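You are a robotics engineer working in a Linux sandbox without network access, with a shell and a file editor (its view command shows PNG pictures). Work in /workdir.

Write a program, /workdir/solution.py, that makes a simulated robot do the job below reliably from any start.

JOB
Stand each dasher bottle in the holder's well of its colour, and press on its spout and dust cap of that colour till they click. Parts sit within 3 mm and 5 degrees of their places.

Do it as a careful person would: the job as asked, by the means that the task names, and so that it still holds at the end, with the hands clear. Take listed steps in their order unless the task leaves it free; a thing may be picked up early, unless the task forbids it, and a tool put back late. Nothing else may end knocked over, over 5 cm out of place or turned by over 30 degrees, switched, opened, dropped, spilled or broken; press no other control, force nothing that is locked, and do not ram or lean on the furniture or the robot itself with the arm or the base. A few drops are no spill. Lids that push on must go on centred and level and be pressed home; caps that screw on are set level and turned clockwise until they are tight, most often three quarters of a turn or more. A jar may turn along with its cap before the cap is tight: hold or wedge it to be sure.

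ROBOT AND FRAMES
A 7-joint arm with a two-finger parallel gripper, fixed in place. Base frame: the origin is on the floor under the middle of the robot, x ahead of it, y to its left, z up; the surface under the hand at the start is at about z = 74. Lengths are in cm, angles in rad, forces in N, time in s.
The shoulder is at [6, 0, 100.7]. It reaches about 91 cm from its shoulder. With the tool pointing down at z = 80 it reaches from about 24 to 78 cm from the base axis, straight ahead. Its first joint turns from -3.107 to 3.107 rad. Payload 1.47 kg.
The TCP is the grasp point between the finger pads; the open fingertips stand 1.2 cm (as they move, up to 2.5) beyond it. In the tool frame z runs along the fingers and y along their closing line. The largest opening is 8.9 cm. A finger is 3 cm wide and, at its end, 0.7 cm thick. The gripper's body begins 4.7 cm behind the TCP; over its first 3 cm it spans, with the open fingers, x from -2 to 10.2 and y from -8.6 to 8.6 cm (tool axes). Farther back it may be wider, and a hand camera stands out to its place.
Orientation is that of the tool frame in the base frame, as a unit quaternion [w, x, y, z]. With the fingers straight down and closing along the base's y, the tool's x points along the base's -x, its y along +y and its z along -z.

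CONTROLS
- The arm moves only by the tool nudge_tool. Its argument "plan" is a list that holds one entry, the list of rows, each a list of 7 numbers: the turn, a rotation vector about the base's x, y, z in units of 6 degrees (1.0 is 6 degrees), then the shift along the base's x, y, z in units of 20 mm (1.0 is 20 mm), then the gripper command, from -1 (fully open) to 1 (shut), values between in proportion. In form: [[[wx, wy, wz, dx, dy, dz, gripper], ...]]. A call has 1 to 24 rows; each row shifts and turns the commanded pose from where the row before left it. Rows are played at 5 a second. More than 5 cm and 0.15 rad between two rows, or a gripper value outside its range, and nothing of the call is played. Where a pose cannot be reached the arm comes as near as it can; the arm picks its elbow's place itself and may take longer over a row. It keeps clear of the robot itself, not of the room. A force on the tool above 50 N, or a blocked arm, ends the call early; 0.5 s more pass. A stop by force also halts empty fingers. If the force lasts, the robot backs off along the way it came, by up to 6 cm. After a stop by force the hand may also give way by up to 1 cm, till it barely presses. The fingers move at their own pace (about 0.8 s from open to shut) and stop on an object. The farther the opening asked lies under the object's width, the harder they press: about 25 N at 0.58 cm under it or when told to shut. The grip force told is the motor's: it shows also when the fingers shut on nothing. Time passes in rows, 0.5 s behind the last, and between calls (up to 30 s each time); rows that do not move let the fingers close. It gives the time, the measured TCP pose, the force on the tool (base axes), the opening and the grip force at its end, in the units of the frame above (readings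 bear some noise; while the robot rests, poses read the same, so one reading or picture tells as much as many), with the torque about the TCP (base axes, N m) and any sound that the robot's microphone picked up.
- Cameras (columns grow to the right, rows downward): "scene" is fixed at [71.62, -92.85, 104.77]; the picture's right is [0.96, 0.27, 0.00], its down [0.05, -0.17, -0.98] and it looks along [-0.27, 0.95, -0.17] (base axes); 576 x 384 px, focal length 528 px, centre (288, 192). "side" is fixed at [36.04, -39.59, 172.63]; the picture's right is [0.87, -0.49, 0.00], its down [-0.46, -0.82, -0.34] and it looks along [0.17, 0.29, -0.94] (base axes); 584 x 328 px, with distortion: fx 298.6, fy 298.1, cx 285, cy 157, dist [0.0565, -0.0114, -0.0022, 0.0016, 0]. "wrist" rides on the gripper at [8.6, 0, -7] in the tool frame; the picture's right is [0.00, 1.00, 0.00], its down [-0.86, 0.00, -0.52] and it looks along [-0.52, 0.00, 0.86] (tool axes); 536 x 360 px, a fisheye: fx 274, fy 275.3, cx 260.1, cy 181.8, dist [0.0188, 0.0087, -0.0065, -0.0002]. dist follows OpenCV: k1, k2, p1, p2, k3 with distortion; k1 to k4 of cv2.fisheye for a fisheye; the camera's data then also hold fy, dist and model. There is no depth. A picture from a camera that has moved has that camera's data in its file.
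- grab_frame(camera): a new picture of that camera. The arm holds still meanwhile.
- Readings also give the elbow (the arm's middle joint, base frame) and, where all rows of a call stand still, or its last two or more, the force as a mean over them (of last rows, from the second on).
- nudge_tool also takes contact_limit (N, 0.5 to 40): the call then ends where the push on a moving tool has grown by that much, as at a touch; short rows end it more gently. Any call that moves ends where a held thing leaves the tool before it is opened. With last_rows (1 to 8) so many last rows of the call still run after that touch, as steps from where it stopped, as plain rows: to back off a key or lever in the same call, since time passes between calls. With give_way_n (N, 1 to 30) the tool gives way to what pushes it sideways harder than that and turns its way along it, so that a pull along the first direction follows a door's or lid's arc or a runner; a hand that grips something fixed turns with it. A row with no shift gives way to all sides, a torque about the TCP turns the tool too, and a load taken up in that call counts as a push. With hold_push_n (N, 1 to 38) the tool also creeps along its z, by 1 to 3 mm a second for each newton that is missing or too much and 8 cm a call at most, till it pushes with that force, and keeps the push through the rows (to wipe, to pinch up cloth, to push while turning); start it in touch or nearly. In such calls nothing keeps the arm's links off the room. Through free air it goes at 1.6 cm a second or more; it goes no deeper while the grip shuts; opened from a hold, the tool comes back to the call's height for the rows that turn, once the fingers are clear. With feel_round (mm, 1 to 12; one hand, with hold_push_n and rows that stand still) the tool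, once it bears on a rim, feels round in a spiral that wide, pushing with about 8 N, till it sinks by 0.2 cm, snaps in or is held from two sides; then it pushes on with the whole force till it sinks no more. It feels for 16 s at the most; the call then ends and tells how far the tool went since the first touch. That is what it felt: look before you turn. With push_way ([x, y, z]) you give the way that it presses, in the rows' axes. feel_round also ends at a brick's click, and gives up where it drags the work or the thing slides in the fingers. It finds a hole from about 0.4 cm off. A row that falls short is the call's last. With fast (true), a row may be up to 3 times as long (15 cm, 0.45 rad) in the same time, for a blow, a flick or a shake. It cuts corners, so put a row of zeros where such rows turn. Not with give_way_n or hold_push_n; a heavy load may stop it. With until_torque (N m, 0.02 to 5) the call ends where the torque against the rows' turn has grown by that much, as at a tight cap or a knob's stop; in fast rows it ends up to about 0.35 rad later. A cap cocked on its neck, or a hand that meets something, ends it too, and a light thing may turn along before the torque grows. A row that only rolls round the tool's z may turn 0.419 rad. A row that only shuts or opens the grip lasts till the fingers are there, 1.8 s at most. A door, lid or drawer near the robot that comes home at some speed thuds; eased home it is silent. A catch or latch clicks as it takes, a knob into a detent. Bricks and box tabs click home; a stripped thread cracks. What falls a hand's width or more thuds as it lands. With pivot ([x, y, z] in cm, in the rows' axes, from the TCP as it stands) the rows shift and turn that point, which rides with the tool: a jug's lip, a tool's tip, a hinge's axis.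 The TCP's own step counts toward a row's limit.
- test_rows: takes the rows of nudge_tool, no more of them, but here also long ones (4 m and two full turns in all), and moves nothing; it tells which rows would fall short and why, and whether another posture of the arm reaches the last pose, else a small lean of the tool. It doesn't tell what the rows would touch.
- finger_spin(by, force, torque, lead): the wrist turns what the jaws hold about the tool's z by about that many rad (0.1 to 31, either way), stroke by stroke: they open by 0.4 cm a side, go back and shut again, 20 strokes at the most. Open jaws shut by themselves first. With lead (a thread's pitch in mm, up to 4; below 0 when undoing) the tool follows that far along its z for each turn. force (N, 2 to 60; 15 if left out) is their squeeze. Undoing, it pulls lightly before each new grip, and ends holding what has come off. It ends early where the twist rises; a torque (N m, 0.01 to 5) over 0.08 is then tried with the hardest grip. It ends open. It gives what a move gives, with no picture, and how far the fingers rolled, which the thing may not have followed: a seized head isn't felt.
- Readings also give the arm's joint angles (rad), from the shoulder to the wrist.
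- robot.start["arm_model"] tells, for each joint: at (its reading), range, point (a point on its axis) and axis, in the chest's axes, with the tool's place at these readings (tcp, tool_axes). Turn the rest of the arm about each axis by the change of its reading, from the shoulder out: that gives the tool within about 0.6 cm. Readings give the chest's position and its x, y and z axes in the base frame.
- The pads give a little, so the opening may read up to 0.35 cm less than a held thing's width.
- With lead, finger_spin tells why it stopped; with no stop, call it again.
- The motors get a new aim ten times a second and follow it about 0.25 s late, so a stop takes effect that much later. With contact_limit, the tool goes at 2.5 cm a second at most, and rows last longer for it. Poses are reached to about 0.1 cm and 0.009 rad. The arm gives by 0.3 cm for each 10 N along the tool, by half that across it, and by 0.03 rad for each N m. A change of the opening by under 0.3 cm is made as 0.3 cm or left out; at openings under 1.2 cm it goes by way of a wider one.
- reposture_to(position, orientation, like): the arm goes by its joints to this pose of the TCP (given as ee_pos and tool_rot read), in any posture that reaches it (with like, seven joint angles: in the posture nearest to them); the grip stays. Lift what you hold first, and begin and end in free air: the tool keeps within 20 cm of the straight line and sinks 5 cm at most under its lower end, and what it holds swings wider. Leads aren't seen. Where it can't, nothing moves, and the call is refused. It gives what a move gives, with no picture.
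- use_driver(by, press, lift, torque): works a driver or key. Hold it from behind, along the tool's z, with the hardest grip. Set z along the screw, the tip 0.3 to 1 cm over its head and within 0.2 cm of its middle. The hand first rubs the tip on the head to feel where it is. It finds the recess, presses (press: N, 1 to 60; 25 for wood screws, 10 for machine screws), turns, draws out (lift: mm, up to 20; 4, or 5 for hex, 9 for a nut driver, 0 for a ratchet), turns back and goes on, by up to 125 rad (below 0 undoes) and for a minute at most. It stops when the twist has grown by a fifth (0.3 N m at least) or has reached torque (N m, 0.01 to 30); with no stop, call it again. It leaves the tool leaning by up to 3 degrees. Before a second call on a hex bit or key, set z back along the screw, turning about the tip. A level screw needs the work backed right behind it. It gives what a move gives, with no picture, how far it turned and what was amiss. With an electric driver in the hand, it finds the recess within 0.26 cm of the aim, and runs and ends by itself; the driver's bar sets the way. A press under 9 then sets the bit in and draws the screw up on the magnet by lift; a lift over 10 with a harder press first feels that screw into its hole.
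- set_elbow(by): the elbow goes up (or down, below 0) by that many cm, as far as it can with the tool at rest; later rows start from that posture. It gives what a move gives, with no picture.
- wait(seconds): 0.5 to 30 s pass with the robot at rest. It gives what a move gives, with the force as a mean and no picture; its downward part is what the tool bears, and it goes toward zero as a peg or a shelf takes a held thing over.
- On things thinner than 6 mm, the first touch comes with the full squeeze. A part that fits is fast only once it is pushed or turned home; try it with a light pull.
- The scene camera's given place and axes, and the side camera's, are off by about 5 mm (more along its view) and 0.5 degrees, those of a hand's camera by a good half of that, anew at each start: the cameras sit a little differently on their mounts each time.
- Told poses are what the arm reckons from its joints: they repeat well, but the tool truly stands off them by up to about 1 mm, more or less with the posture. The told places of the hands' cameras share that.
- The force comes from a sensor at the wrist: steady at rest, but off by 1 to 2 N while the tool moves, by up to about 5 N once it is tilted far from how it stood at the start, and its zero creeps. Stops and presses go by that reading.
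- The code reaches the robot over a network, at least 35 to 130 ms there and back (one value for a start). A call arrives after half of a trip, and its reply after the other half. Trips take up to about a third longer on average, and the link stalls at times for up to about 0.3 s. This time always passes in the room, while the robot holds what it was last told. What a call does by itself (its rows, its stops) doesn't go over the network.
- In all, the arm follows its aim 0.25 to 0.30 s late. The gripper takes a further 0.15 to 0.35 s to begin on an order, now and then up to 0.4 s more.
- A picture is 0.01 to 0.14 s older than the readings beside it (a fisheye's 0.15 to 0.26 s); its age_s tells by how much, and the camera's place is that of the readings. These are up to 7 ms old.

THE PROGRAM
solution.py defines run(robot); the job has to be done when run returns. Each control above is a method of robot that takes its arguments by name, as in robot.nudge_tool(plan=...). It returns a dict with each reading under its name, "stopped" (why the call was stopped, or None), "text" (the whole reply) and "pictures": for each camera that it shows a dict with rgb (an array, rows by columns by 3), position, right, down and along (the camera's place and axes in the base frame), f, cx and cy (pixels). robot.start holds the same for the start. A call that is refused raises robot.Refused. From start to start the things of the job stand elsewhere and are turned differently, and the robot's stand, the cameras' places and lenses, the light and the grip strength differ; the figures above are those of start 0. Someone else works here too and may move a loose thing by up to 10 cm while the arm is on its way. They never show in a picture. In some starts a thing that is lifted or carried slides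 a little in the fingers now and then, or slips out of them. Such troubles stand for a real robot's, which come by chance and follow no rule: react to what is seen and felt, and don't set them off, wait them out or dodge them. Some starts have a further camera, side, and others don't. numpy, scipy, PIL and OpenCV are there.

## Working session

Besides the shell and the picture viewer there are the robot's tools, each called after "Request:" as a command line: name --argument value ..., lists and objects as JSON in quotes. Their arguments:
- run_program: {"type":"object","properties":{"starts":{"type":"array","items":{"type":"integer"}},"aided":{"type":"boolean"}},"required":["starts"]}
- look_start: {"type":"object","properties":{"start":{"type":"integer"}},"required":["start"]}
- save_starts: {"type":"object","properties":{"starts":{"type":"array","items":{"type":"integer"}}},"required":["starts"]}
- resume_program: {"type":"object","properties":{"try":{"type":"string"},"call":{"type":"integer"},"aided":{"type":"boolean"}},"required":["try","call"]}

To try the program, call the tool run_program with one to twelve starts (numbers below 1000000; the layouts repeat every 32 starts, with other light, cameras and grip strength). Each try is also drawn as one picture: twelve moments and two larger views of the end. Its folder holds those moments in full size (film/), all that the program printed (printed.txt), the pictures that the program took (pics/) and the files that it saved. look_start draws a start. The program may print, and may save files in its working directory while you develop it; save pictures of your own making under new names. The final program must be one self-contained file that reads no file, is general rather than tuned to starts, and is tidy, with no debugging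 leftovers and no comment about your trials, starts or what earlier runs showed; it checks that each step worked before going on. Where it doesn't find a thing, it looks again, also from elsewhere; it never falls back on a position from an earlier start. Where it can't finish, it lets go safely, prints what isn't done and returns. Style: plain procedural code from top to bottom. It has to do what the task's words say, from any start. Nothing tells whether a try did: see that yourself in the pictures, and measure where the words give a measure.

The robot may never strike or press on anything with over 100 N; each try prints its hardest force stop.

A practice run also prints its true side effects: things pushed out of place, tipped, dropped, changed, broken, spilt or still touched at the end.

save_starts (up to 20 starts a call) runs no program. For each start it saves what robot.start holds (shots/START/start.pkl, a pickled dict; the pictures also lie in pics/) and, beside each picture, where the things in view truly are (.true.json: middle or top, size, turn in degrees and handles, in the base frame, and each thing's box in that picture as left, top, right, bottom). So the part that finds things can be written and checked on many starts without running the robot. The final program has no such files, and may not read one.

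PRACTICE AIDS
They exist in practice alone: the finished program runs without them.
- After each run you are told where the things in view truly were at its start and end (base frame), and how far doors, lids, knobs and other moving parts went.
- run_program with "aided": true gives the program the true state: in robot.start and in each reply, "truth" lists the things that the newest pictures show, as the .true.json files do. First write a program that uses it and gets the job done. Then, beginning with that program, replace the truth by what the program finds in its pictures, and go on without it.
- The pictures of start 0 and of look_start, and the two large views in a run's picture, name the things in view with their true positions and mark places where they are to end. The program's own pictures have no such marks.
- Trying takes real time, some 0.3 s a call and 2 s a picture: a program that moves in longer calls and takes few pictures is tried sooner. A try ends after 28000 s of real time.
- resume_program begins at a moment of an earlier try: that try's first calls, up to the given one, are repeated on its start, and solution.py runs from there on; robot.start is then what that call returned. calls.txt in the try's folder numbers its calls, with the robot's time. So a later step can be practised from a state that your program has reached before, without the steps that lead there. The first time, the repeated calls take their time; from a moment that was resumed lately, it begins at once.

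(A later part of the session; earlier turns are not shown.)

```bash
cd /workdir; cat src/p6.py; cat src/final.py 2>/dev/null; cat src/dev.py
```

```text
# ---------------------------------------------------------------- handling

def survey(job, pics=()):
    """Finds the loose things anew, from other places too as long as one is missing, and rights bottles that lean."""
    pics = list(pics)
    for shift in (0, 7, -7):
        if shift or not pics:
            pics += look_round(job, shift)
        check_tops(job, pics)
        find_block(job, pics)
        find_things(job, pics)
        report(job, 'survey')  #DBG
        if len(located(job)) == len(job.things):
            break
    for top, spot in job.leaning:
        straighten(job, top, spot)
    job.just_surveyed = True


def seems_gone(job, thing, pic):
    """Whether a thing's place is in plain view and shows nothing of its colour."""
    low, high = SECTIONS[thing.kind][0][:2]
    pixels = project(pic, thing.base + np.linspace(low, high, 9)[1:-1, None] * thing.axis)[None]
    dbg('   gone?', thing.colour, thing.kind, sample(unhidden(job, pic, thing, middle(thing)), pixels).min(), sample(pic.maps[thing.colour], pixels).mean(), level=2)  #DBG
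    return sample(unhidden(job, pic, thing, middle(thing)), pixels).min() > 0.99 and sample(pic.maps[thing.colour], pixels).mean() < 0.15


def inspect(job, thing):
    """Looks at a thing from close by and corrects its place. False if it or a thing near it is not where it was."""
    centre = middle(thing)
    offset = 13 * unit((SHOULDER - centre) * [1, 1, 0]) + 3 * UP if stands(thing) else 0
    pic = look_from(job, np.append(centre[:2], TABLE + 31) + offset, centre)
    if pic is None:
        return True
    seen = refit(job, thing, pic)
    if seen.match < LEAST_MATCH[thing.kind] + 0.1:
        seen = max(seen, best_fit(job, thing, centre, [pic]), key=lambda f: f.match + 0.12 * (f is seen))
    compare('inspect', thing, seen)  #DBG
    if seen.match < LEAST_MATCH[thing.kind]:
        return False
    thing.base, thing.axis = seen.base, seen.axis
    return not any(seems_gone(job, t, pic) for t in located(job) if not t.home and norm(middle(t) - centre) < 22)


def last_look(job, thing):
    """Corrects a thing's place by a picture from just above it. False if it is not there."""
    pic = take_picture(job)
    seen = refit(job, thing, pic)
    compare('hover', thing, seen)  #DBG
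    if seen.match < 0.8 * LEAST_MATCH[thing.kind] or seen.axis @ thing.axis < 0.9:
        return thing.kind == "bottle" and not seems_gone(job, thing, pic)
    trust = 0.5 + 0.5 * ramp(norm(middle(seen) - middle(thing)), 0.4, 0.8)
    thing.base, thing.axis = thing.base + trust * (seen.base - thing.base), unit(thing.axis + trust * (seen.axis - thing.axis))
    return True


def come_down(job, thing, way):
    """Brings the open fingers round a thing. Tells whether they got there."""
    set_opening(job, way.opening)
    pose = pose_for(way.hold, thing.base, thing.axis, way.side)
    if travel(job, raised(pose, 10)) and move(job, raised(pose, 6), step=0.5, contact_limit=5) and (thing.home or last_look(job, thing)):
        pose = pose_for(way.hold, thing.base, thing.axis, way.side)
        move(job, raised(pose, 6), pose, step=0.5, contact_limit=5)
    return norm(job.pose[0] - pose[0]) < 0.45


def straighten(job, top, spot):
    """Grips a bottle whose top leans over to `spot` and sets it upright in its well."""
    upright, pivot = top.base, well_floor(job, top.colour) + 1.5 * UP
    top.axis = unit(spot - pivot)
    top.base = pivot + (upright[2] - pivot[2] + 0.3) * top.axis
    for way in ways_to_take(job, top, neighbours(job, top), fitting=True):
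        pose = pose_for(way.hold, upright, UP, way.side)
        if effort(job, pose, way.opening, neighbours(job, top)) < np.inf:
            dbg('STRAIGHTEN', top.colour, top.kind, top.axis, show_way(way), level=0)  #DBG
            if come_down(job, top, way):
                set_opening(job, 0)
                move(job, pose, step=0.3, contact_limit=12)
                set_opening(job, way.opening)
            move(job, raised(job.pose, 6), step=1)
            break
    top.base, top.axis = upright, UP


def take(job, thing, way):
    """Grips a thing and lifts it. Tells whether it is held."""
    if come_down(job, thing, way):
        set_opening(job, 0)
        if -0.45 - way.hold.slack < job.reading["opening"] - way.hold.width < 0.45:
            job.hold = SimpleNamespace(**vars(way.hold))
            job.hold.base = np.where([True, False, True], (thing.base - job.pose[0]) @ job.pose[1], way.hold.base)
            job.held, thing.base = thing, None
        else:
            set_opening(job, way.opening)
    move(job, raised(job.pose, 4), step=1)
    return job.held is thing


def let_go(job):
    """Opens the fingers and draws the hand up."""
    job.held = None
    set_opening(job, job.hold.width + 1.1)
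    move(job, raised(job.pose, 6), step=1)


def set_down(job, spot):
    """Lowers the held thing till the table bears it, and lets go. It stays held if it meets anything sooner."""
    pose = pose_for(job.hold, spot.base, spot.axis, spot.side)
    if travel(job, raised(pose, 4)):
        move(job, raised(pose, -0.8), step=0.25, contact_limit=3)
        if job.held and job.pose[0][2] < pose[0][2] + 2:
            job.held.base, job.held.axis = spot.base, spot.axis
            let_go(job)


def feel_for_seat(job, target, side):
    """Lowers the held thing at `target` and then at places round it, till it goes in."""
    kind, across = job.held.kind, np.cross(UP, side)
    for offset in [0 * side] + [sign * (a * side + b * across) for a, b in TAPS for sign in (1, -1)]:
        pose = pose_for(job.hold, target + offset, UP, side)
        move(job, raised(pose, job.aim[0][2] - pose[0][2]), raised(pose, -1.2), step=0.25, contact_limit=4)
        height = job.pose[0][2] - pose[0][2]
        if job.held: compare(f'tap {offset} height {height:.2f}', job.held, SimpleNamespace(base=job.pose[0] + job.pose[1] @ job.hold.base, axis=UP, match=0, shown=0))  #DBG
        if not job.held or not job.reading["stopped"] or height > RIM_HEIGHT[kind] + 1.5:
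            return False
        if height < ENTERED_HEIGHT[kind] or job.clicked:
            return True
        if not move(job, raised(job.pose, 0.9)):
            return False
    return False


def grip_again(job, thing, side, deeper):
    """Opens the fingers round a part that rests on its seat and grips it afresh, a little higher and by so much deeper."""
    job.held = None
    set_opening(job, job.hold.width + 1.4)
    base = np.append((job.pose[0] + job.pose[1] @ job.hold.base)[:2], seat(job, thing)[2] + 0.2)
    job.hold.base = job.hold.base + deeper * (side - 0.3 * UP) @ job.pose[1]
    move(job, pose_for(job.hold, base, UP, side), step=0.5, contact_limit=5)
    set_opening(job, 0)
    dbg('regrip', thing.colour, thing.kind, job.reading['opening'], level=int(abs(job.reading["opening"] - 1.72) < 0.15))  #DBG
    if -0.2 < job.reading["opening"] - job.hold.width < 0.45:
        job.held = thing


def press_home(job, thing, side):
    """Presses a part down, harder each time, till it clicks. A cap would be squeezed out of the shallow grip it came in."""
    deeper = 0.8 if thing.kind == "dust cap" else 0
    for force in (12, 20, 30, 35):
        if not job.clicked and (deeper or not job.held):
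            grip_again(job, thing, side, deeper)
            deeper = 0
        if job.clicked or not job.held:
            break
        move(job, raised(job.pose, -1.5), step=0.1, contact_limit=force)
    return job.clicked


def bring_home(job):
    """Puts the held thing in its place and lets go. It stays held if that does not work."""
    thing, target = job.held, seat(job, job.held)
    for _, side in ways_to_fit(job, thing, job.hold, np.array(job.reading["joint angles"])):
        if travel(job, pose_for(job.hold, target + (RIM_HEIGHT[thing.kind] + 2.5) * UP, UP, side)):
            job.clicked = False
            entered = feel_for_seat(job, target, side)
            thing.home = entered if thing.kind == "bottle" else (entered or not job.held) and press_home(job, thing, side)
            if thing.home:
                off = (job.pose[0] + job.pose[1] @ job.hold.base - well_floor(job, thing.colour)) * [1, 1, 0]
                thing.base, thing.axis = np.append(well_floor(job, thing.colour)[:2], target[2]) + min(norm(off), 0.2) * unit(off), UP
                let_go(job)
            elif job.held:
                move(job, raised(job.pose, RIM_HEIGHT[thing.kind] + 2.5), step=1)
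            return
        if not job.held:
            return


# ---------------------------------------------------------------- the job

def fills_well(job, thing, colour):
    return norm((middle(thing) - well_floor(job, colour))[:2]) < 4.5 and middle(thing)[2] < TABLE + 9 and \
        box_distance(job.fittings["holder"], np.append(middle(thing)[:2], TABLE + 1)) < 0


def is_due(job, thing):
    """Whether a thing's place is ready for it."""
    return seat(job, thing) is not None and not (
        thing.kind == "bottle" and any(fills_well(job, t, thing.colour) for t in located(job, but=thing) if not t.home))


def gets_shut_in(job, thing):
    """Whether a part is hard to get at once the bottles are finished, and easier now."""
    later = min((way.cost for way in ways_to_take(job, thing, finished_bottles(job))), default=np.inf)
    return later > 3 and any(way.cost < later - 0.7 for way in ways_to_take(job, thing, located(job, but=thing)))


def plan(job, thing):
    """How to bring a thing to its place or, if that cannot be done from where it is, to a better spot."""
    way = plan_fitting(job, thing) if is_due(job, thing) else None
    if way and (thing.tries > 2 or way.cost < DIRECT_COST and not toppled(thing)):
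        return way
    return plan_shifting(job, thing) or way


def next_thing(job):
    """The thing to handle next: first those that are in the way, have toppled or would be shut in, then kind by kind, the easiest first."""
    loose = [t for t in located(job) if not t.home and t.tries < 8]
    first = [t for t in loose if any(fills_well(job, t, c) for c in COLOURS) and not (t.kind == "bottle" and is_due(job, t))]
    for thing in first + [t for t in loose if toppled(t) or (t.kind != "bottle" and gets_shut_in(job, t))]:
        if plan(job, thing):
            return thing
    for kind in SECTIONS:
        due = [t for t in loose if t.kind == kind and is_due(job, t)]
        direct = [(way.cost, i) for i, way in enumerate(plan_fitting(job, t) for t in due) if way and way.cost < DIRECT_COST]
        if direct:
            return due[min(direct)[1]]
        crowding = [t for t in loose if t.kind != kind and any(norm(middle(t) - middle(d)) < 7 for d in due)]
        for thing in due + crowding:
            if plan(job, thing):
                return thing
    return None


def handle(job, thing):
    """One attempt at a thing. Tells whether it went as planned, so that all things are where they are thought to be."""
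    thing.tries += 1
    trusted, job.just_surveyed = job.just_surveyed, False
    if not inspect(job, thing) and not trusted:
        return False
    way = plan(job, thing)
    dbg('PLAN', thing.colour, thing.kind, show_way(way), level=0)  #DBG
    if way is None:
        return True
    origin = SimpleNamespace(base=thing.base, axis=thing.axis, side=way.side)
    if not take(job, thing, way):
        dbg('TAKE FAILED', level=0)  #DBG
        thing.failed.append((way.hold, way.side))
        return False
    fitting = way.spot is None
    if fitting:
        bring_home(job)
    if fitting and job.held:
        dbg('FIT FAILED', level=0)  #DBG
        thing.failed.append((way.hold, way.side))
        if thing.kind == "spout":
            under(job, thing).home = False
        way.spot = plan_spot(job, thing, job.hold, origin.base, upright=origin.axis[2] > 0.8 or thing.kind == "bottle")
    for spot in (way.spot, origin):
        if job.held and spot:
            set_down(job, spot)
    if job.held:
        move(job, raised(job.pose, TABLE - job.pose[0][2]), step=0.5, contact_limit=4)
    if job.grip == 1:
        let_go(job)
    return thing.home if fitting else thing.base is not None


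def set_up(job):
    """Finds the holder, calibrates the camera on its rings and maps the work place. Tells whether that worked."""
    move(job, (np.append(job.pose[0][:2], TABLE + 40), job.pose[1]))
    if not find_holder(job):
        return False
    job.floor = TABLE + 12.5
    job.fittings["board"] = leaning_board(by_holder(job, 0, 23, 0), job.place[3])
    pics = look_round(job)
    close = [look_from(job, by_holder(job, along, -6, 31), by_holder(job, along / 2, 0, 3), turn) for along, turn in ((-8, 1.2), (8, -1.2))]
    job.place, job.correction = fit_rings(pics + [pic for pic in close if pic], job.place, job.correction)
    dbg('rings', job.place, job.correction[:3], np.degrees(job.correction[3:]))  #DBG
    job.fittings["holder"] = standing_box(job.place, HOLDER_HALF)
    find_board(job, pics)
    find_table(job, pics)
    survey(job, pics)
    return True


def run(robot):
    things = [SimpleNamespace(kind=kind, colour=colour, base=None, axis=None, home=False, tries=0, failed=[])
              for kind in SECTIONS for colour in COLOURS]
    job = SimpleNamespace(robot=robot, things=things, fittings={}, held=None, clicked=False, grip=-1.0,
                          correction=np.zeros(6), floor=TABLE + 30, table=None, leaning=[])
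    job.robot = Spy(robot); DEV.job = job  #DBG
    note(job, robot.start)
    job.aim = job.pose
    if set_up(job):
        for _ in range(4):
            while thing := next_thing(job):
                if not handle(job, thing):
                    survey(job)
            survey(job)
            if not job.leaning and not next_thing(job):
                break
        move(job, raised(job.pose, 8))
    left = [f"{t.colour} {t.kind}" for t in things if not t.home] + [f"{t.colour} bottle may lean" for t, _ in job.leaning]
    print("Not done: " + ", ".join(left) if left else "All bottles stand in their wells with spouts and dust caps on.")
    finish(job)  #DBG


import sys, pickle, time, builtins, copy
np.set_printoptions(precision=2, suppress=True, linewidth=200)
DEV = SimpleNamespace(log=[], truth={}, job=None, t0=time.time(), calls=0, surveys=0, events=[])
def dbg(*a, level=1):
    a = [round(float(x), 2) if isinstance(x, (float, np.floating)) else x for x in a]
    t = DEV.job.reading.get('time') if DEV.job is not None and hasattr(DEV.job, 'reading') else 0
    with open('out.txt', 'a') as f: builtins.print(f'{level}[{DEV.calls}|{t:.0f}]', *a, file=f)
def tname(t): return f"{t.colour} {'dasher bottle' if t.kind=='bottle' else t.kind}"
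def compare(tag, thing, f):
    T = DEV.truth.get(tname(thing)); c = f.base + f.axis * LENGTH[thing.kind] / 2
    if DEV.log and tag.split()[0] in ('inspect', 'hover', 'hold'): DEV.log[-1]['tag'] = (tag.split()[0], [t is thing for t in DEV.job.things].index(True))
    dbg(tag, thing.colour, thing.kind, 'match', f.match, 'shown', f.shown, 'at', c, 'tilt', round(np.degrees(np.arccos(np.clip(f.axis[2], -1, 1)))), *(('ERR', c - T['centre'], 'truetilt', T['tilt']) if T else ()))
def report(job, tag):
    DEV.surveys += 1
    out = []
    for t in job.things:
        if t.home: continue
        T = DEV.truth.get(tname(t))
        out.append(t.colour[0] + t.kind[0] + ':' + ('MISSING' if t.base is None else f"{t.match:.2f}" + (f"e{norm(t.base + t.axis * LENGTH[t.kind] / 2 - T['centre']):.1f}" if T else '')).replace('0.', '.'))
    dbg(tag.upper(), *out, level=0)
def show_way(w):
    if w is None: return '---'
    return f"{getattr(w.hold, 'label', np.degrees(np.arctan2(w.hold.axis[0], -w.hold.axis[2])).round())} w={w.hold.width} open={w.opening:.1f} cost={w.cost:.1f}" + (f" SHIFT to {w.spot.base} cost {w.spot.cost:.1f}" if w.spot else '')
class Spy:
    def __init__(s, r): s.r = r; s.Refused = r.Refused; s.start = r.start; s.keep(r.start)
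    def keep(s, out):
        for t in out.get('truth') or []:
            old = DEV.truth.get(t['name']); job = DEV.job
            if old and job and norm(np.array(old['centre']) - t['centre']) > 0.6 and not (job.held and tname(job.held) == t['name']):
                dbg('TRUTH MOVED', t['name'], old['centre'], '->', t['centre'], 'tilt', t.get('tilt'), level=0)
            DEV.truth[t['name']] = t
    def __getattr__(s, name):
        def call(**kw):
            DEV.calls += 1
            out = getattr(s.r, name)(**kw); s.keep(out); job = DEV.job
            if job and job.held and 'ee_pos' in out and 'truth' in out and tname(job.held) in [t['name'] for t in out['truth']]:
                R = Rotation.from_quat(np.roll(out['tool_rot'], -1)).as_matrix(); T = DEV.truth[tname(job.held)]
                rel = (np.array(T['centre']) - out['ee_pos']) @ R - (job.hold.base + job.hold.axis * LENGTH[job.held.kind] / 2)
                dt = T['tilt'] - np.degrees(np.arccos(np.clip((R @ job.hold.axis)[2], -1, 1)))
                last = getattr(job.hold, 'rel', (0 * rel, 0))
                if norm(rel - last[0]) > 0.25 or abs(dt - last[1]) > 5: dbg('IN HAND', tname(job.held), 'offset(tool)', rel, 'dtilt', round(dt), 'z', out['ee_pos'][2], name, level=0); job.hold.rel = (rel, dt)
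            if name == 'grab_frame':
                cam = kw['camera']; fr = dict(out['pictures'][cam]); fr['png'] = cv2.imencode('.png', fr.pop('rgb'))[1]
                state = copy.deepcopy({k: v for k, v in vars(job).items() if k not in ('robot', 'reading')})
                DEV.log.append(dict(frame=fr, pose=job.pose, opening=job.reading['opening'], truth=list(DEV.truth.values()), call=DEV.calls, cam=cam, state=state))
                dbg('PIC', len(DEV.log) - 1)
            elif name != 'wait' or out.get('heard'):
                odd = {k: str(out[k])[:60] for k in out if k not in ('text', 'truth', 'pictures', 'chest position', 'chest axes', 'elbow', 'joint angles', "joints allow a turn about the tool's z of", 'time', 'tool_rot', 'ft_torque', 'mean force', 'ee_pos', 'wrist_force', 'opening', 'finger_force') and out[k] is not None and not k.startswith('stopped in')}
                if 'as much as was asked' in str(out.get('stopped')): odd['stopped'] = 'CONTACT'
                elif out.get('stopped'): odd['stopped'] = out['stopped']
                dbg('   .', name[:5], {k: v for k, v in kw.items() if k not in ('plan', 'position', 'orientation', 'like')} or '', out['ee_pos'], 'F', out['wrist_force'], 'w', out['opening'], out['finger_force'], odd or '', level=0 if odd.get('stopped', 'CONTACT') != 'CONTACT' or odd.get('heard', 'snap') != 'snap' else 2)
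            return out
        return call
def finish(job):
    pickle.dump(DEV.log, open('log.pkl', 'wb'))
    dbg('END real', round(time.time() - DEV.t0), 'surveys', DEV.surveys, 'pics', len(DEV.log), 'tries', [t.tries for t in job.things], 'left', [tname(t) for t in job.things if not t.home], level=0)
```

```bash
cd /workdir; cat src/p1.py src/p2.py
```

```text
"""Stands five dasher bottles in their wells and presses on their spouts and dust caps.

Lengths are in cm, in the base frame. A thing is a body of revolution, placed by the middle of its lower end
(base) and its axis. A pose is a pair of the TCP's position and the tool's rotation matrix.
"""
from functools import lru_cache
from itertools import product
from types import SimpleNamespace

import cv2
import numpy as np
from scipy.optimize import least_squares
from scipy.spatial.transform import Rotation

UP = np.array([0.0, 0.0, 1.0])
TABLE = 74.0
COLOURS = ["red", "yellow", "green", "blue", "purple"]
TINTS = np.float32([[1, -0.75, -0.25], [0.3, 0.7, -1], [-0.6, 1, -0.4], [-0.8, -0.2, 1], [0.2, -1, 0.8]])

# Sections of each kind of thing: lower and upper height, lower and upper radius, and what it is made of.
PLASTIC, GLASS, RUBBER, STEEL = range(4)
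SECTIONS = {
    "bottle": [(0, 7.0, 2.2, 2.2, GLASS), (7.0, 8.6, 2.2, 1.17, GLASS), (8.6, 10.5, 1.17, 1.17, GLASS)],
    "spout": [(1.6, 3.0, 1.3, 1.3, PLASTIC), (0, 1.6, 0.78, 0.8, RUBBER), (3.0, 6.1, 0.36, 0.17, STEEL)],
    "dust cap": [(0, 3.6, 0.95, 0.68, PLASTIC)],
}
LENGTH = {"bottle": 10.5, "spout": 6.1, "dust cap": 3.6}
MIDDLE = {"bottle": 3.5, "spout": 2.3, "dust cap": 1.8}
LYING_HEIGHT = {"bottle": 2.2, "spout": 1.3, "dust cap": 0.82}
LYING_DIP = {"bottle": 0.0, "spout": 0.0, "dust cap": 0.072}
TOP_HEIGHT = {"spout": 2.6, "dust cap": 3.0}
TOP_PLAY = {"spout": 1.0, "dust cap": 1.7}
GOES_ON = {"spout": "bottle", "dust cap": "spout"}
SEAT_HEIGHT = {"spout": 8.9, "dust cap": 3.0}
RIM_HEIGHT = {"bottle": 2.6, "spout": 1.6, "dust cap": 2.9}
ENTERED_HEIGHT = {"bottle": 1.3, "spout": 1.05, "dust cap": 1.7}
LEAST_MATCH = {"bottle": 0.3, "spout": 0.36, "dust cap": 0.42}

# Grips across a thing: the angle of the fingers from its axis, the height of the fingertips on it and its width there.
GRIPS = {
    "bottle": [(0, 8.65, 2.3), (15, 8.75, 2.3), (30, 8.9, 2.3), (60, 4.7, 4.4)],
    "spout": [(0, 1.75, 2.6), (15, 2.1, 2.6), (30, 1.9, 2.6), (50, 2.3, 2.6), (60, 2.4, 2.6), (75, 2.5, 2.6), (90, 2.3, 2.6),
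              (105, 2.3, 2.6), (120, 2.3, 2.6), (130, 2.3, 2.6), (0, 3.4, 0.65), (15, 3.6, 0.65), (30, 3.9, 0.65)],
    "dust cap": [(0, 0.7, 1.75), (15, 0.9, 1.75), (30, 1.1, 1.7), (50, 1.45, 1.6), (60, 1.55, 1.6), (75, 1.7, 1.7),
                 (90, 1.8, 1.8), (105, 1.9, 1.8), (120, 2.1, 1.8), (130, 2.2, 1.8)],
}
# Pinches on a lying thing: the place along it, the width gripped, how far it is turned from lying along the pads, and a cost.
PINCHES = {
    "bottle": [(3.5, 4.4, 0, 0.8), (9.5, 2.3, 0, 0.8)],
    "spout": [(2.3, 2.6, 0, 0.8), (0.9, 1.6, 0, 0.8), (3.9, 0.6, 0, 1.3), (3.05, 6.1, 90, 1.3), (2.3, 1.4, 90, 2.0),
              (2.3, 2.6, 20, 2.2), (2.3, 2.6, -20, 2.2)],
    "dust cap": [(0.6, 1.8, 0, 0.8), (3.0, 1.55, 0, 0.8), (1.8, 3.6, 90, 0.8), (1.8, 3.6, 78, 1.2), (1.8, 3.6, 102, 1.2),
                 (1.6, 1.7, 20, 2.2), (1.6, 1.7, -20, 2.2)],
}
GRIP_DEPTH = {"bottle": 1.2, "spout": 1.1, "dust cap": 0.62}
DIRECT_COST = 4.5
# Offsets from the aim at which to feel for a seat, along the pads and across them. Each is tried to both sides.
TAPS = [(0.38, 0), (0.19, 0.33), (0.19, -0.33), (0.19, 0.11), (0.19, -0.11), (0, 0.22),
        (0.76, 0), (0.57, 0.33), (0.57, -0.33), (0, 0.66), (1.14, 0)]

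WELL_PITCH = 6.8
WELL_FLOOR = 1.0
RING_RADII = (2.47, 3.11)
HOLDER_HALF = np.array([17.0, 3.75, 1.8])
BLOCK_HALF = np.array([12.0, 2.25, 1.3])
BOARD_LEAN = np.radians(27)

SHOULDER = np.array([6.0, 0.0, 100.7])
UPPER_ARM = np.array([5.25, 0.0, 29.3])
FOREARM = np.array([-7.75, 0.0, 34.25])
HAND = np.array([-7.6, 0.0, 24.69])
FLANGE = np.diag([-1.0, -1.0, 1.0])
JOINT_RANGE = np.array([[-3.0, -2.0, -3.0, 0.5, -3.0, -1.6, -3.0], [3.0, 2.0, 3.0, 3.0, 3.0, 3.0, 3.0]])
EASY_RANGE = np.array([[-2.9, -1.2, -1.6, 0.55, -1.8, -1.4, -2.9], [2.9, 1.9, 1.6, 2.9, 1.8, 2.7, 2.9]])
CAMERA = np.array([8.6, 0.0, -7.0])
VIEW_TILT = np.radians(23)
FULL_OPENING = 8.88

# Boxes round the gripper's body, its side box, the wrist, the camera and its strut: x, y and z ranges in the tool frame.
HAND_BOXES = [(-2.2, 2.2, -5, 5, -7.5, -4.6), (-3.6, 3.6, -5.2, 5.2, -17, -7.5), (-5.6, -3.3, -2.5, 2.5, -11.7, -8.1),
              (-3.8, 3.8, -3.8, 3.8, -24, -17), (7.6, 10.5, -1.4, 1.4, -9.7, -6.6), (3.5, 8, -1, 1, -12.5, -9)]


# ---------------------------------------------------------------- geometry

def norm(v):
    return np.linalg.norm(v, axis=-1)


def unit(v):
    return v / (norm(v)[..., None] + 1e-12)


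def ramp(x, zero, one):
    return np.clip((x - zero) / (one - zero), 0, 1)


def wrap(angle):
    return (angle + np.pi) % (2 * np.pi) - np.pi


def bearing(v):
    return np.arctan2(v[1], v[0])


def rot_z(angle):
    c, s, o = np.cos(angle), np.sin(angle), np.zeros_like(angle)
    return np.stack([c, -s, o, s, c, o, o, o, o + 1], -1).reshape(np.shape(angle) + (3, 3))


def rot_y(angle):
    c, s, o = np.cos(angle), np.sin(angle), np.zeros_like(angle)
    return np.stack([c, o, s, o, o + 1, o, -s, o, c], -1).reshape(np.shape(angle) + (3, 3))


def rot_about(vector):
    return Rotation.from_rotvec(vector).as_matrix()


def tool_frame(heading, tilt):
    """The tool with its camera on the side of `heading`, its fingers pointing `tilt` from straight down to that side."""
    return rot_z(heading) @ rot_y(-tilt) @ np.diag([1.0, -1.0, -1.0])


def raised(pose, by):
    return pose[0] + by * UP, pose[1]


def middle(thing):
    return thing.base + MIDDLE[thing.kind] * thing.axis


def forward(q):
    """TCP, tool rotation, elbow and wrist for joint angles."""
    rot = rot_z(q[..., 0]) @ rot_y(q[..., 1]) @ rot_z(q[..., 2])
    elbow = SHOULDER + rot @ UPPER_ARM
    rot = rot @ rot_y(q[..., 3])
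    wrist = elbow + rot @ FOREARM
    rot = rot @ rot_z(q[..., 4]) @ rot_y(q[..., 5])
    return wrist + rot @ HAND, rot @ rot_z(q[..., 6]) @ FLANGE, elbow, wrist


def strain(q):
    """How far postures are from an easy one: elbow up, wrist untwisted, arm neither folded nor stretched."""
    return (q[..., 2] ** 2 + 0.2 * q[..., 4] ** 2 + 0.02 * q[..., 6] ** 2 + 2 * ramp(q[..., 3], 2.55, 2.9)
            + ramp(q[..., 3], 0.9, 0.55) + ramp(q[..., 1], -0.6, -1.1) + ramp(q[..., 5], -0.9, -1.4)
            + 0.5 * ramp(abs(q[..., 6]), 2.5, 2.9))


def unlikeness(q, other):
    """How far postures are apart. The first and third joints stand nearly in line, so that mainly their sum counts."""
    d = q - other
    return np.hypot(d[..., 0] + d[..., 2], norm(d[..., 1:] * [1, 0.3, 1, 1, 1, 1]))


def posture(pose, near=None):
    """The easiest joint angles for a pose (or those nearest to `near`), or None if it is out of reach."""
    low, high = EASY_RANGE if near is None else JOINT_RANGE
    q7 = np.linspace(low[6], high[6], 500)
    rot6 = pose[1] @ FLANGE @ rot_z(-q7)
    span = pose[0] - rot6 @ HAND - SHOULDER
    bend = (norm(span) ** 2 - UPPER_ARM @ UPPER_ARM - FOREARM @ FOREARM) / (2 * norm(UPPER_ARM) * norm(FOREARM))
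    q4 = np.arctan2(*UPPER_ARM[::2]) - np.arctan2(*FOREARM[::2]) + np.arccos(np.clip(bend, -1, 1))
    in_forearm = rot_y(-q4) @ UPPER_ARM + FOREARM
    in_hand = np.einsum("nji,nj->ni", rot6, span)
    sine = -in_hand[:, 1] / in_forearm[:, 0]
    twist = np.arcsin(np.clip(sine, -1, 1))
    found = []
    for q5 in (twist, wrap(np.pi - twist)):
        q6 = wrap(np.arctan2(in_forearm[:, 0] * np.cos(q5), in_forearm[:, 2]) - np.arctan2(in_hand[:, 0], in_hand[:, 2]))
        m = rot6 @ rot_y(-q6) @ rot_z(-q5) @ rot_y(-q4)
        for s in (1, -1):
            found.append(np.stack([np.arctan2(s * m[:, 1, 2], s * m[:, 0, 2]), s * np.arccos(np.clip(m[:, 2, 2], -1, 1)),
                                   np.arctan2(s * m[:, 2, 1], -s * m[:, 2, 0]), q4, q5, q6, q7], 1))
    q = np.concatenate(found)[np.tile((abs(bend) < 1) & (abs(sine) < 1), 4)]
    q += np.outer(q[:, 2] * (abs(q[:, 1]) < 0.02), [1, 0, -1, 0, 0, 0, 0])
    q = q[((q >= low) & (q <= high)).all(1)]
    if len(q):
        return q[np.argmin(strain(q) if near is None else unlikeness(q, near) + 0.1 * strain(q))]
    return None


def fingertip(opening):
    """How far the fingertips stand beyond the TCP."""
    return np.sqrt(30.25 - (opening / 2 - 0.9) ** 2) - 3


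def box_surface(x0, x1, y0, y1, z0, z1):
    ticks = [np.linspace(a, b, int((b - a) / 2) + 2) for a, b in ((x0, x1), (y0, y1), (z0, z1))]
    grid = np.stack(np.meshgrid(*ticks), -1).reshape(-1, 3)
    return grid[((grid == (x0, y0, z0)) | (grid == (x1, y1, z1))).any(1)]


@lru_cache(maxsize=64)
def hand_points(opening):
    """Points on the hand in the tool frame, and the gap that each is to keep."""
    profile = [(0, 0), (0.7, 0), (0.7, 1.0), (1.3, 1.3), (1.35, 2.5), (1.4, 3.7), (2.6, 4.8), (3.8, 5.9), (4.8, 7), (4.6, 8.5)]
    fingers = np.array([(x, side * (opening / 2 + out), fingertip(opening) - back)
                        for out, back in profile for x in np.linspace(-1.5, 1.5, 5) for side in (1, -1)])
    points = np.concatenate([fingers] + [box_surface(*box) for box in HAND_BOXES])
    return points, 0.1 + 0.7 * ramp(fingertip(opening) - points[:, 2], 2, 8)


def thing_points(kind, base, axis):
    """Points on the surface of a thing."""
    across = unit(np.cross(axis, [0.3, 0.9, 0.1]))
    rim = np.array([rot_about(axis * a) @ across for a in np.arange(8) * np.pi / 4])
    return np.concatenate([base + (h0 + t * (h1 - h0)) * axis + (r0 + t * (r1 - r0)) * rim
                           for h0, h1, r0, r1, _ in SECTIONS[kind] for t in (0, 0.5, 1)])


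def box_distance(box, points):
    over = abs((points - box.centre) @ box.frame) - box.half
    return norm(np.maximum(over, 0)) + np.minimum(over.max(-1), 0)


def thing_distance(thing, points):
    height = (points - thing.base) @ thing.axis
    radius = norm(points - thing.base - height[..., None] * thing.axis)
    gaps = []
    for h0, h1, r0, r1, _ in SECTIONS[thing.kind]:
        out, over = radius - np.interp(height, (h0, h1), (r0, r1)), abs(height - (h0 + h1) / 2) - (h1 - h0) / 2
        gaps.append(np.hypot(np.maximum(out, 0), np.maximum(over, 0)) + np.minimum(np.maximum(out, over), 0))
    return np.min(gaps, 0)


def distance(job, points, things):
    """Distance of points from the robot's column, the fittings on the table and the given things."""
    gaps = np.hypot(norm(points[..., :2] - SHOULDER[:2]), np.maximum(points[..., 2] - 106, 0)) - 9
    for box in job.fittings.values():
        gaps = np.minimum(gaps, box_distance(box, points))
    for thing in things:
        close = norm(points - middle(thing)) < np.minimum(gaps, 9) + 0.7 * LENGTH[thing.kind]
        if close.any():
            gaps[close] = np.minimum(gaps[close], thing_distance(thing, points[close]))
    return gaps


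def located(job, but=None):
    return [t for t in job.things if t.base is not None and t is not but]


def by_holder(job, along, behind, height):
    """The point that far along the row of wells, behind it and above the table."""
    return np.array([*job.place[:2], TABLE + height]) + rot_z(job.place[3]) @ [along, behind, 0]


def well_floor(job, colour):
    return by_holder(job, (COLOURS.index(colour) - 2) * WELL_PITCH, 0, WELL_FLOOR)


def arm_gap(job, q, things):
    """The least gap between the forearm or the wrist and the table, its fittings or the given things."""
    tcp, rot, elbow, wrist = forward(q)
    forearm, housing = np.linspace(elbow, wrist, 7), 5 * unit(np.cross(rot[..., 2], wrist - tcp))
    spots = np.concatenate([forearm, forearm[-2:] + housing, forearm[-2:] - housing, [tcp - 25 * rot[..., 2]]])
    return min(spots[..., 2].min() - TABLE, distance(job, spots, things).min()) - 4.6


def edge_risk(job, points):
    """How much less than 20 cm of table there is round each point."""
    if job.table is None:
        return np.zeros(len(points))
    return np.array([max(0, 20 - cv2.pointPolygonTest(job.table, (float(x), float(y)), True)) for x, y, _ in points])


# ---------------------------------------------------------------- motion

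def note(job, reply):
    """Keeps the readings of a reply."""
    job.reading = reply
    job.pose = np.array(reply["ee_pos"], float), Rotation.from_quat(np.roll(reply["tool_rot"], -1)).as_matrix()
    job.clicked |= any(word in str(reply.get("heard")) for word in ("snap", "click"))
    if job.held and reply["opening"] < 0.45 * job.hold.width:
        dbg('SLIPPED OUT', job.held.colour, job.held.kind)  #DBG
        job.held = None
    return reply


def move(job, *poses, step=3.0, **guard):
    """Moves the tool straight from pose to pose, `step` cm a row at most. Tells whether it went all the way."""
    rows = []
    for last, pose in zip((job.aim, *poses), poses):
        shift, turn = pose[0] - last[0], Rotation.from_matrix(pose[1] @ last[1].T).as_rotvec()
        count = int(max(1, np.ceil(norm(shift) / step), np.ceil(norm(turn) / 0.14)))
        rows += [[*(turn / count / np.radians(6)).tolist(), *(shift / count / 2).tolist(), job.grip]] * count
    for done in range(0, len(rows), 24):
        reply = note(job, job.robot.nudge_tool(plan=[rows[done:done + 24]], **guard))
        if reply["stopped"] or any(key.startswith("out of reach") for key in reply):
            job.aim = job.pose
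            return False
    job.aim = poses[-1]
    return True


def set_opening(job, opening):
    job.grip = float(np.clip(1 - 2 * opening / FULL_OPENING, -1, 1))
    note(job, job.robot.nudge_tool(plan=[[[0.0] * 6 + [job.grip]]]))


def swing_is_free(job, q0, q1):
    """Whether the empty hand and the arm stay clear as the joints turn from q0 to q1."""
    q = np.linspace(q0, q1, 40)
    tcp, rot, _, _ = forward(q)
    points = tcp[:, None] + hand_points(round(job.reading["opening"], 1))[0][::3] @ rot.transpose(0, 2, 1)
    return (points[..., 2].min() > job.floor and arm_gap(job, q, located(job)) > 3
            and distance(job, points, located(job)).min() > 3)


def swing(job, pose):
    """Takes the empty hand to a pose in the easiest posture: straight up as far as needed, across by the joints, and down."""
    start, joints = job.aim, np.array(job.reading["joint angles"])
    for rise, drop in sorted(product((0, 3, 6, 9, 12, 16, 21, 27), repeat=2), key=lambda pair: sum(pair) + max(pair)):
        q0, q1 = posture(raised(start, rise), joints) if rise else joints, posture(raised(pose, drop))
        if q0 is None or q1 is None or unlikeness(q0, joints) > 0.6 + rise / 20 or not swing_is_free(job, q0, q1):
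            continue
        dbg('travel', pose[0], 'rise', rise, 'drop', drop, joints, q1)  #DBG
        if rise and not move(job, raised(start, rise)):
            return False
        try:
            note(job, job.robot.reposture_to(position=raised(pose, drop)[0].tolist(), like=q1.tolist(),
                                             orientation=np.roll(Rotation.from_matrix(pose[1]).as_quat(), 1).tolist()))
        except job.robot.Refused:
            dbg('REFUSED', joints, '->', q1, level=0)  #DBG
            return False
        job.aim = job.pose if job.reading["stopped"] else raised(pose, drop)
        return not job.reading["stopped"] and (not drop or move(job, pose, step=2))
    return False


def clear_heights(job, cloud, floor):
    """By how much each set of points has to be raised to pass over the floor and everything on the table."""
    lifts = np.maximum(0, floor - cloud[..., 2].min(1))
    low = np.arange(len(cloud))
    while len(low) and lifts.max() < 35:
        low = low[distance(job, cloud[low] + lifts[low, None, None] * UP, located(job)).min(1) < 2.2]
        lifts[low] += 1
    return lifts


def arm_follows(job, joints, poses):
    for pose in poses[1::2]:
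        before, joints = joints, posture(pose, joints)
        if joints is None or unlikeness(joints, before) > 1 or arm_gap(job, joints, located(job)) < 1.5:
            return False
    return True


def route(job, start, joints, pose):
    """Poses from `start` to `pose`, or above it, that take hand and load no higher than they must go; None if there are none."""
    goal = posture(pose)
    if goal is None:
        return None
    count = int(max(norm(pose[0] - start[0]) / 1.5, abs(goal - joints).max() / 0.11)) + 3
    t = np.linspace(0, 1, count)
    arc, rots, _, _ = forward(np.linspace(joints, goal, count))
    points, floor = hand_points(round(job.reading["opening"], 1))[0][::3], job.floor
    if job.held:
        points = np.concatenate([points, thing_points(job.held.kind, job.hold.base, job.hold.axis)])
        floor = TABLE + 4.5 if len(located(job)) == len(job.things) - 1 else floor
        axes = rots @ job.hold.axis
        if min(axes[0, 2], axes[-1, 2]) > 0.99:
            rots = rot_about(np.cross(axes, UP)) @ rots
    rots[0], rots[-1] = start[1], pose[1]
    bow = np.outer(np.sin(np.pi * t), unit(np.cross(UP, pose[0] - start[0])))
    routes = []
    for detour in (0 * bow, 5 * bow, -5 * bow, 10 * bow, -10 * bow, arc - np.linspace(arc[0], arc[-1], count)):
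        line = np.linspace(start[0], pose[0], count) + detour
        line[1:-1, 2] = min(start[0][2], pose[0][2])
        heights = line[:, 2] + clear_heights(job, line[:, None] + points @ rots.transpose(0, 2, 1), floor)
        heights = (heights - 1.5 * np.maximum(abs(t - t[:, None]) * (count - 1) - 1, 0)).max(1)
        line[:, 2] = np.minimum(np.maximum.accumulate(heights), np.maximum.accumulate(heights[::-1])[::-1])
        routes.append((line[:, 2].mean() + 0.1 * norm(detour).max() + 0.4 * edge_risk(job, line).mean(), list(zip(line, rots))))
    return next((poses for _, poses in sorted(routes, key=lambda r: r[0]) if arm_follows(job, joints, poses)), None)


def travel(job, pose):
    """Goes to a pose: the empty hand by the joints if it can, a load along a low route."""
    if not job.held and swing(job, pose):
        return True
    poses = route(job, job.aim, np.array(job.reading["joint angles"]), pose)
    dbg('route', pose[0], 'NO ROUTE' if poses is None else (len(poses), np.array([p[0][2] for p in poses[::4]]).round()), level=int(poses is not None))  #DBG
    if poses is None or not move(job, *poses, step=2.2):
        return False
    return poses[-1][0][2] < pose[0][2] + 0.1 or move(job, pose, step=0.5, contact_limit=5)
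```

```bash
cd /workdir; cat src/p3.py
```

```text
# ---------------------------------------------------------------- pictures

def colour_maps(rgb):
    """How much each pixel has of each of the five colours, and how dark it is, how like wood and how much of an edge."""
    image = cv2.GaussianBlur(rgb.astype(np.float32) / 255, (0, 0), 0.7)
    hue, sat, val = cv2.split(cv2.cvtColor(image, cv2.COLOR_RGB2HSV))
    wood = (hue > 18) & (hue < 48) & (sat > 0.22) & (sat < 0.65) & (val > 0.3)
    wood_hue, wood_sat = (np.median(hue[wood]), np.median(sat[wood])) if wood.sum() > 2000 else (32, 0.42)
    red = (hue + 180) % 360 - 180
    yellow = np.minimum(hue - wood_hue, 20) / 12 + (sat - wood_sat - 0.13) / 0.3
    maps = [ramp(red, 0.65 * wood_hue, 0.25 * wood_hue) * ramp(red, -30, -18) * ramp(sat, 0.2, 0.4),
            ramp(yellow, 0.45, 1.15) * ramp(hue, 85, 70) * ramp(hue - wood_hue, -4, 0) * ramp(sat, 0.15, 0.3),
            ramp(hue, 65, 100) * ramp(hue, 175, 160) * ramp(sat, 0.12, 0.3),
            ramp(hue, 185, 200) * ramp(hue, 250, 238) * ramp(sat, 0.15, 0.35),
            ramp(hue, 245, 260) * ramp(hue, 340, 320) * ramp(sat, 0.17, 0.35)]
    maps = {name: np.float32(m * ramp(sat * val, 0.03, 0.07)) for name, m in zip(COLOURS, maps)}
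    light = np.log(image + np.float32(0.08))
    maps["dark"] = -light.mean(2)
    maps.update({name + " glass": 1.2 * light @ tint + 0.8 * maps["dark"] for name, tint in zip(COLOURS, TINTS)})
    maps["wood"] = np.float32(ramp(abs(hue - wood_hue), 14, 8) * ramp(sat / wood_sat, 0.5, 0.75) * ramp(val, 0.1, 0.2))
    maps["edge"] = np.minimum(np.hypot(*np.gradient(light, axis=(0, 1))).max(2) * 8, 1)
    return maps


def aim_camera(pic, correction):
    pic.position = pic.told[0] + pic.told[1] @ correction[:3]
    pic.axes = pic.told[1] @ rot_about(correction[3:])


def project(pic, points):
    d = (points - pic.position) @ pic.axes
    off = np.hypot(d[..., 0], d[..., 1]) + 1e-9
    angle = np.minimum(np.arctan2(off, d[..., 2]), 1.5)
    a2, k = angle * angle, pic.dist
    return pic.centre + pic.focal * d[..., :2] * (angle * (1 + a2 * (k[0] + a2 * (k[1] + a2 * (k[2] + a2 * k[3])))) / off)[..., None]


def sample(image, pixels):
    return cv2.remap(image, np.float32(pixels), None, cv2.INTER_LINEAR)


def paint(image, pic, points, value, grow=1):
    """Fills the outline of a convex body."""
    hull = cv2.convexHull(np.int32(np.round(project(pic, points))))
    cv2.fillConvexPoly(image, hull, value)
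    cv2.polylines(image, [hull], True, value, grow)


def mount(pic, correction):
    """Sets a picture's camera place (the told one, corrected in the camera's axes) and masks the fingers in it."""
    aim_camera(pic, correction)
    pic.free = np.pad(np.ones(np.array(pic.rgb.shape[:2]) - 8, np.float32), 4)
    tip = fingertip(pic.opening)
    for side, (thickness, near, far) in product((1, -1), ((1.3, 0, 3.8), (3.5, 3, 7))):
        inner, outer = sorted(side * (pic.opening / 2 + np.array([0.1, thickness])))
        paint(pic.free, pic, pic.pose[0] + box_surface(-1.55, 1.55, inner, outer, tip - far, tip - near) @ pic.pose[1].T, 0)


def unpack(frame, pose, opening, correction):
    axes = Rotation.from_matrix(np.stack([frame["right"], frame["down"], frame["along"]], 1)).as_matrix()
    pic = SimpleNamespace(told=(np.array(frame["position"]), axes), pose=pose, opening=opening, dist=frame["dist"],
                          centre=np.array([frame["cx"], frame["cy"]]), focal=np.array([frame["f"], frame["fy"]]),
                          rgb=frame["rgb"], maps=colour_maps(frame["rgb"]))
    mount(pic, correction)
    return pic


def take_picture(job):
    note(job, job.robot.wait(seconds=0.6))
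    frame = job.robot.grab_frame(camera="wrist")["pictures"]["wrist"]
    return unpack(frame, job.pose, job.reading["opening"], job.correction)


def view_pose(eye, target, heading):
    """The pose that puts the camera at `eye`, with `target` in the part of the picture that the fingers leave free."""
    sight = unit(target - eye)
    turn = np.cross(-UP, sight)
    rot = rot_about(unit(turn) * np.arccos(-sight[2])) @ tool_frame(heading, VIEW_TILT)
    return eye - rot @ CAMERA, rot


def look_from(job, eye, target, turn=0.0):
    """A picture of `target` from `eye`, or from as near to it as the arm gets; None if it gets to no such place."""
    inward = unit((SHOULDER - eye) * [1, 1, 0])
    for back, share in ((0, 1), (0, 0.5), (0, 0), (5, 0), (-5, 0), (10, 0), (-10, 0), (16, 0), (24, 0)):
        pose = view_pose(eye + back * inward, target, bearing(-inward) + share * turn)
        q = posture(pose)
        if q is None or strain(q) > 1.5:
            continue
        points = pose[0] + hand_points(FULL_OPENING)[0] @ pose[1].T
        if distance(job, points, located(job)).min() > 2.5 and travel(job, pose):
            if job.grip > -1:
                set_opening(job, FULL_OPENING)
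            return take_picture(job)
    return None


def plan_grid(origin, frame, half, step):
    """Points of a level grid round `origin`, with columns along the frame's x and rows along its y."""
    x, y = np.meshgrid(*[np.arange(-h, h + step / 2, step) for h in half])
    return origin + np.stack([x, y, 0 * x], -1) @ frame.T


def plan_view(views, name, grid):
    """The mean over the views (pictures with their masks) of one map, as it falls on a grid of points."""
    total, weight = 0, 0.3
    for pic, mask in views:
        pixels = project(pic, grid)
        seen = sample(mask, pixels)
        total, weight = total + seen * sample(pic.maps[name], pixels), weight + seen
    return total / weight


def edge_offsets(image, pixels, normals, reach):
    """How far along each normal the nearest strong fall of the image lies, and how large that fall is."""
    t = np.arange(-reach - 1.5, reach + 1.6, 0.5)
    values = sample(image, pixels[:, None] + normals[:, None] * t[:, None])
    falls, t = values[:, :-4] - values[:, 4:], t[2:-2]
    best = (falls * np.exp(-0.5 * (t / (reach + 0.5)) ** 2)).argmax(1)
    size = falls[np.arange(len(best)), best]
    weights = np.clip(falls - 0.5 * size[:, None], 0, None) * (abs(t - t[best, None]) <= 2)
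    return weights @ t / (weights.sum(1) + 1e-9), size


# ---------------------------------------------------------------- finding the holder, the block, the board and the table

def spot_row(pics, names, grid, radius, pitch):
    """How well five rings in a row show in the named maps, and the row's centre and heading."""
    step = norm(grid[0, 1] - grid[0, 0])
    off = abs(norm(plan_grid(np.zeros(3), np.eye(3), [step * np.ceil(radius / step + 4)] * 2, step)) - radius) / step
    kernel = np.float32((off < 1) / (off < 1).sum() - (abs(off - 3) < 1) / (abs(off - 3) < 1).sum())
    views = [(pic, pic.free) for pic in pics]
    rings = {name: np.sqrt(np.clip(cv2.filter2D(plan_view(views, name, grid), -1, kernel), 0, 1)) for name in set(names)}
    best = (-1, None)
    for heading in np.radians(np.arange(0, 360, 1.0)):
        along = rot_z(heading)[:2, 0] * pitch / step
        total = sum(np.roll(rings[name], np.int32(np.round((2 - i) * along)), (1, 0)) for i, name in enumerate(names)) / 5
        if total.max() > best[0]:
            best = (total.max(), np.append(grid.reshape(-1, 3)[total.argmax()], heading))
    return best


def ring_points(place, grow=0.0):
    """Points on the inner and outer edges of the rings, and +1 for outer ones, -1 for inner ones."""
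    well, outer, angle = [a.ravel() for a in np.meshgrid(np.arange(-2, 3), [0, 1], np.arange(32) * np.pi / 16)]
    radius = np.take(RING_RADII, outer) + grow
    local = np.stack([well * WELL_PITCH + radius * np.cos(angle), radius * np.sin(angle), 0 * angle], 1)
    return place[:3] + local @ rot_z(place[3]).T, 2 * outer - 1


def fit_rings(pics, place, correction):
    """Fits the holder's place (x, y, z, heading) and the camera's mount to the rings' edges in the pictures."""
    def misses(x, edges):
        for pic in pics:
            aim_camera(pic, x[3:])
        points = ring_points(np.insert(x[:3], 2, place[2]))[0]
        gaps = [((project(pic, points[ok]) - pixels) * normals).sum(1) for pic, (ok, pixels, normals) in zip(pics, edges)]
        return np.concatenate(gaps + [x[3:6] / 0.2, x[6:] / 0.005])

    for reach in (4, 3, 2, 1.5, 1.5):
        edges = []
        points, sides = ring_points(place)
        for pic in pics:
            mount(pic, correction)
            pixels = project(pic, points)
            outward = project(pic, ring_points(place, 0.1)[0]) - pixels
            normals = unit(outward) * sides[:, None]
            offsets, size = edge_offsets(cv2.GaussianBlur(np.float32(pic.rgb.max(2)), (0, 0), 0.6), pixels, normals, reach)
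            ok = (size > 20) & (norm(outward) > 0.35) & (sample(pic.free, pixels[None])[0] > 0.99)
            edges.append((ok, (pixels + normals * offsets[:, None])[ok], normals[ok]))
        x = least_squares(misses, [*place[[0, 1, 3]], *correction], loss="cauchy", f_scale=0.5, x_scale="jac", args=(edges,)).x
        place, correction = np.insert(x[:3], 2, place[2]), x[3:]
    for pic in pics:
        mount(pic, correction)
    return place, correction


def standing_box(place, half):
    return SimpleNamespace(centre=np.array([place[0], place[1], TABLE + half[2]]), frame=rot_z(place[3]), half=half)


def leaning_board(foot, heading):
    """The room that the leaflet's board takes, from a point on its foot line."""
    frame = rot_z(heading) @ rot_about([-BOARD_LEAN, 0, 0])
    return SimpleNamespace(centre=foot + frame @ [0, 15, 10], frame=frame, half=np.array([40, 15, 20.5]))


def find_holder(job):
    """Looks round from high up until the coloured rings show."""
    pics = []
    for heading in np.radians([0, 45, 22, -40, 85, -20, 65]):
        eye = rot_z(heading) @ [48, 0, TABLE + 52]
        pics += filter(None, [look_from(job, eye, eye - 52 * UP)])
        if len(pics) >= 2:
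            grid = plan_grid(np.array([35, 10, TABLE + 2 * HOLDER_HALF[2]]), np.eye(3), (60, 80), 0.4)
            match, job.place = spot_row(pics, COLOURS, grid, np.mean(RING_RADII), WELL_PITCH)
            dbg('holder', match, job.place)  #DBG
            if match > 0.4:
                return True
    return False


def find_block(job, pics):
    grid = plan_grid(by_holder(job, 0, -4, 2 * BLOCK_HALF[2]), np.eye(3), (32, 32), 0.2)
    match, place = spot_row(pics, ["edge"] * 5, grid, 0.88, 4.8)
    dbg('block', match, place)  #DBG
    if match > 0.25:
        job.fittings["block"] = standing_box(place, BLOCK_HALF)


def find_board(job, pics):
    """Finds the line behind the holder at which the wood ends."""
    best = -1
    for heading in job.place[3] + np.radians(np.arange(-8, 9)):
        grid = plan_grid(by_holder(job, 5, 26, 0), rot_z(heading), (13, 10), 0.25)
        wood = plan_view([(pic, pic.free) for pic in pics], "wood", grid).mean(1)
        falls = wood[:-4] - wood[4:]
        if falls.max() > best:
            best = falls.max()
            job.fittings["board"] = leaning_board(grid[falls.argmax() + 1].mean(0), heading)


def find_table(job, pics):
    """Finds the outline of the table round the holder, and spots that lie well inside it."""
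    grid = plan_grid(by_holder(job, 4, 4, 0), rot_z(job.place[3]), (40, 36), 0.5)
    wood = np.uint8(plan_view([(pic, pic.free) for pic in pics], "wood", grid) > 0.6)
    wood = cv2.morphologyEx(wood, cv2.MORPH_OPEN, np.ones((7, 7)))
    wood[box_distance(job.fittings["holder"], grid) < 8] = 1
    job.table = cv2.convexHull(np.float32(grid[wood > 0][:, :2]))
    spots = grid[::5, ::5].reshape(-1, 3)
    job.spots = spots[edge_risk(job, spots) < 14]


def look_round(job, shift=0.0):
    """Pictures of the whole work place from five sides."""
    pics = []
    for along, behind, height, turn in ((-13, -11, 40, 0.7), (-13, 8, 42, 0), (2, 0, 38, -1.2), (17, 8, 42, 0), (15, -11, 40, 0.8)):
        eye = by_holder(job, along + shift, behind + shift / 2, height)
        pics += filter(None, [look_from(job, eye, by_holder(job, along * 0.6 + shift, behind * 0.6, 0), turn)])
    return pics
```

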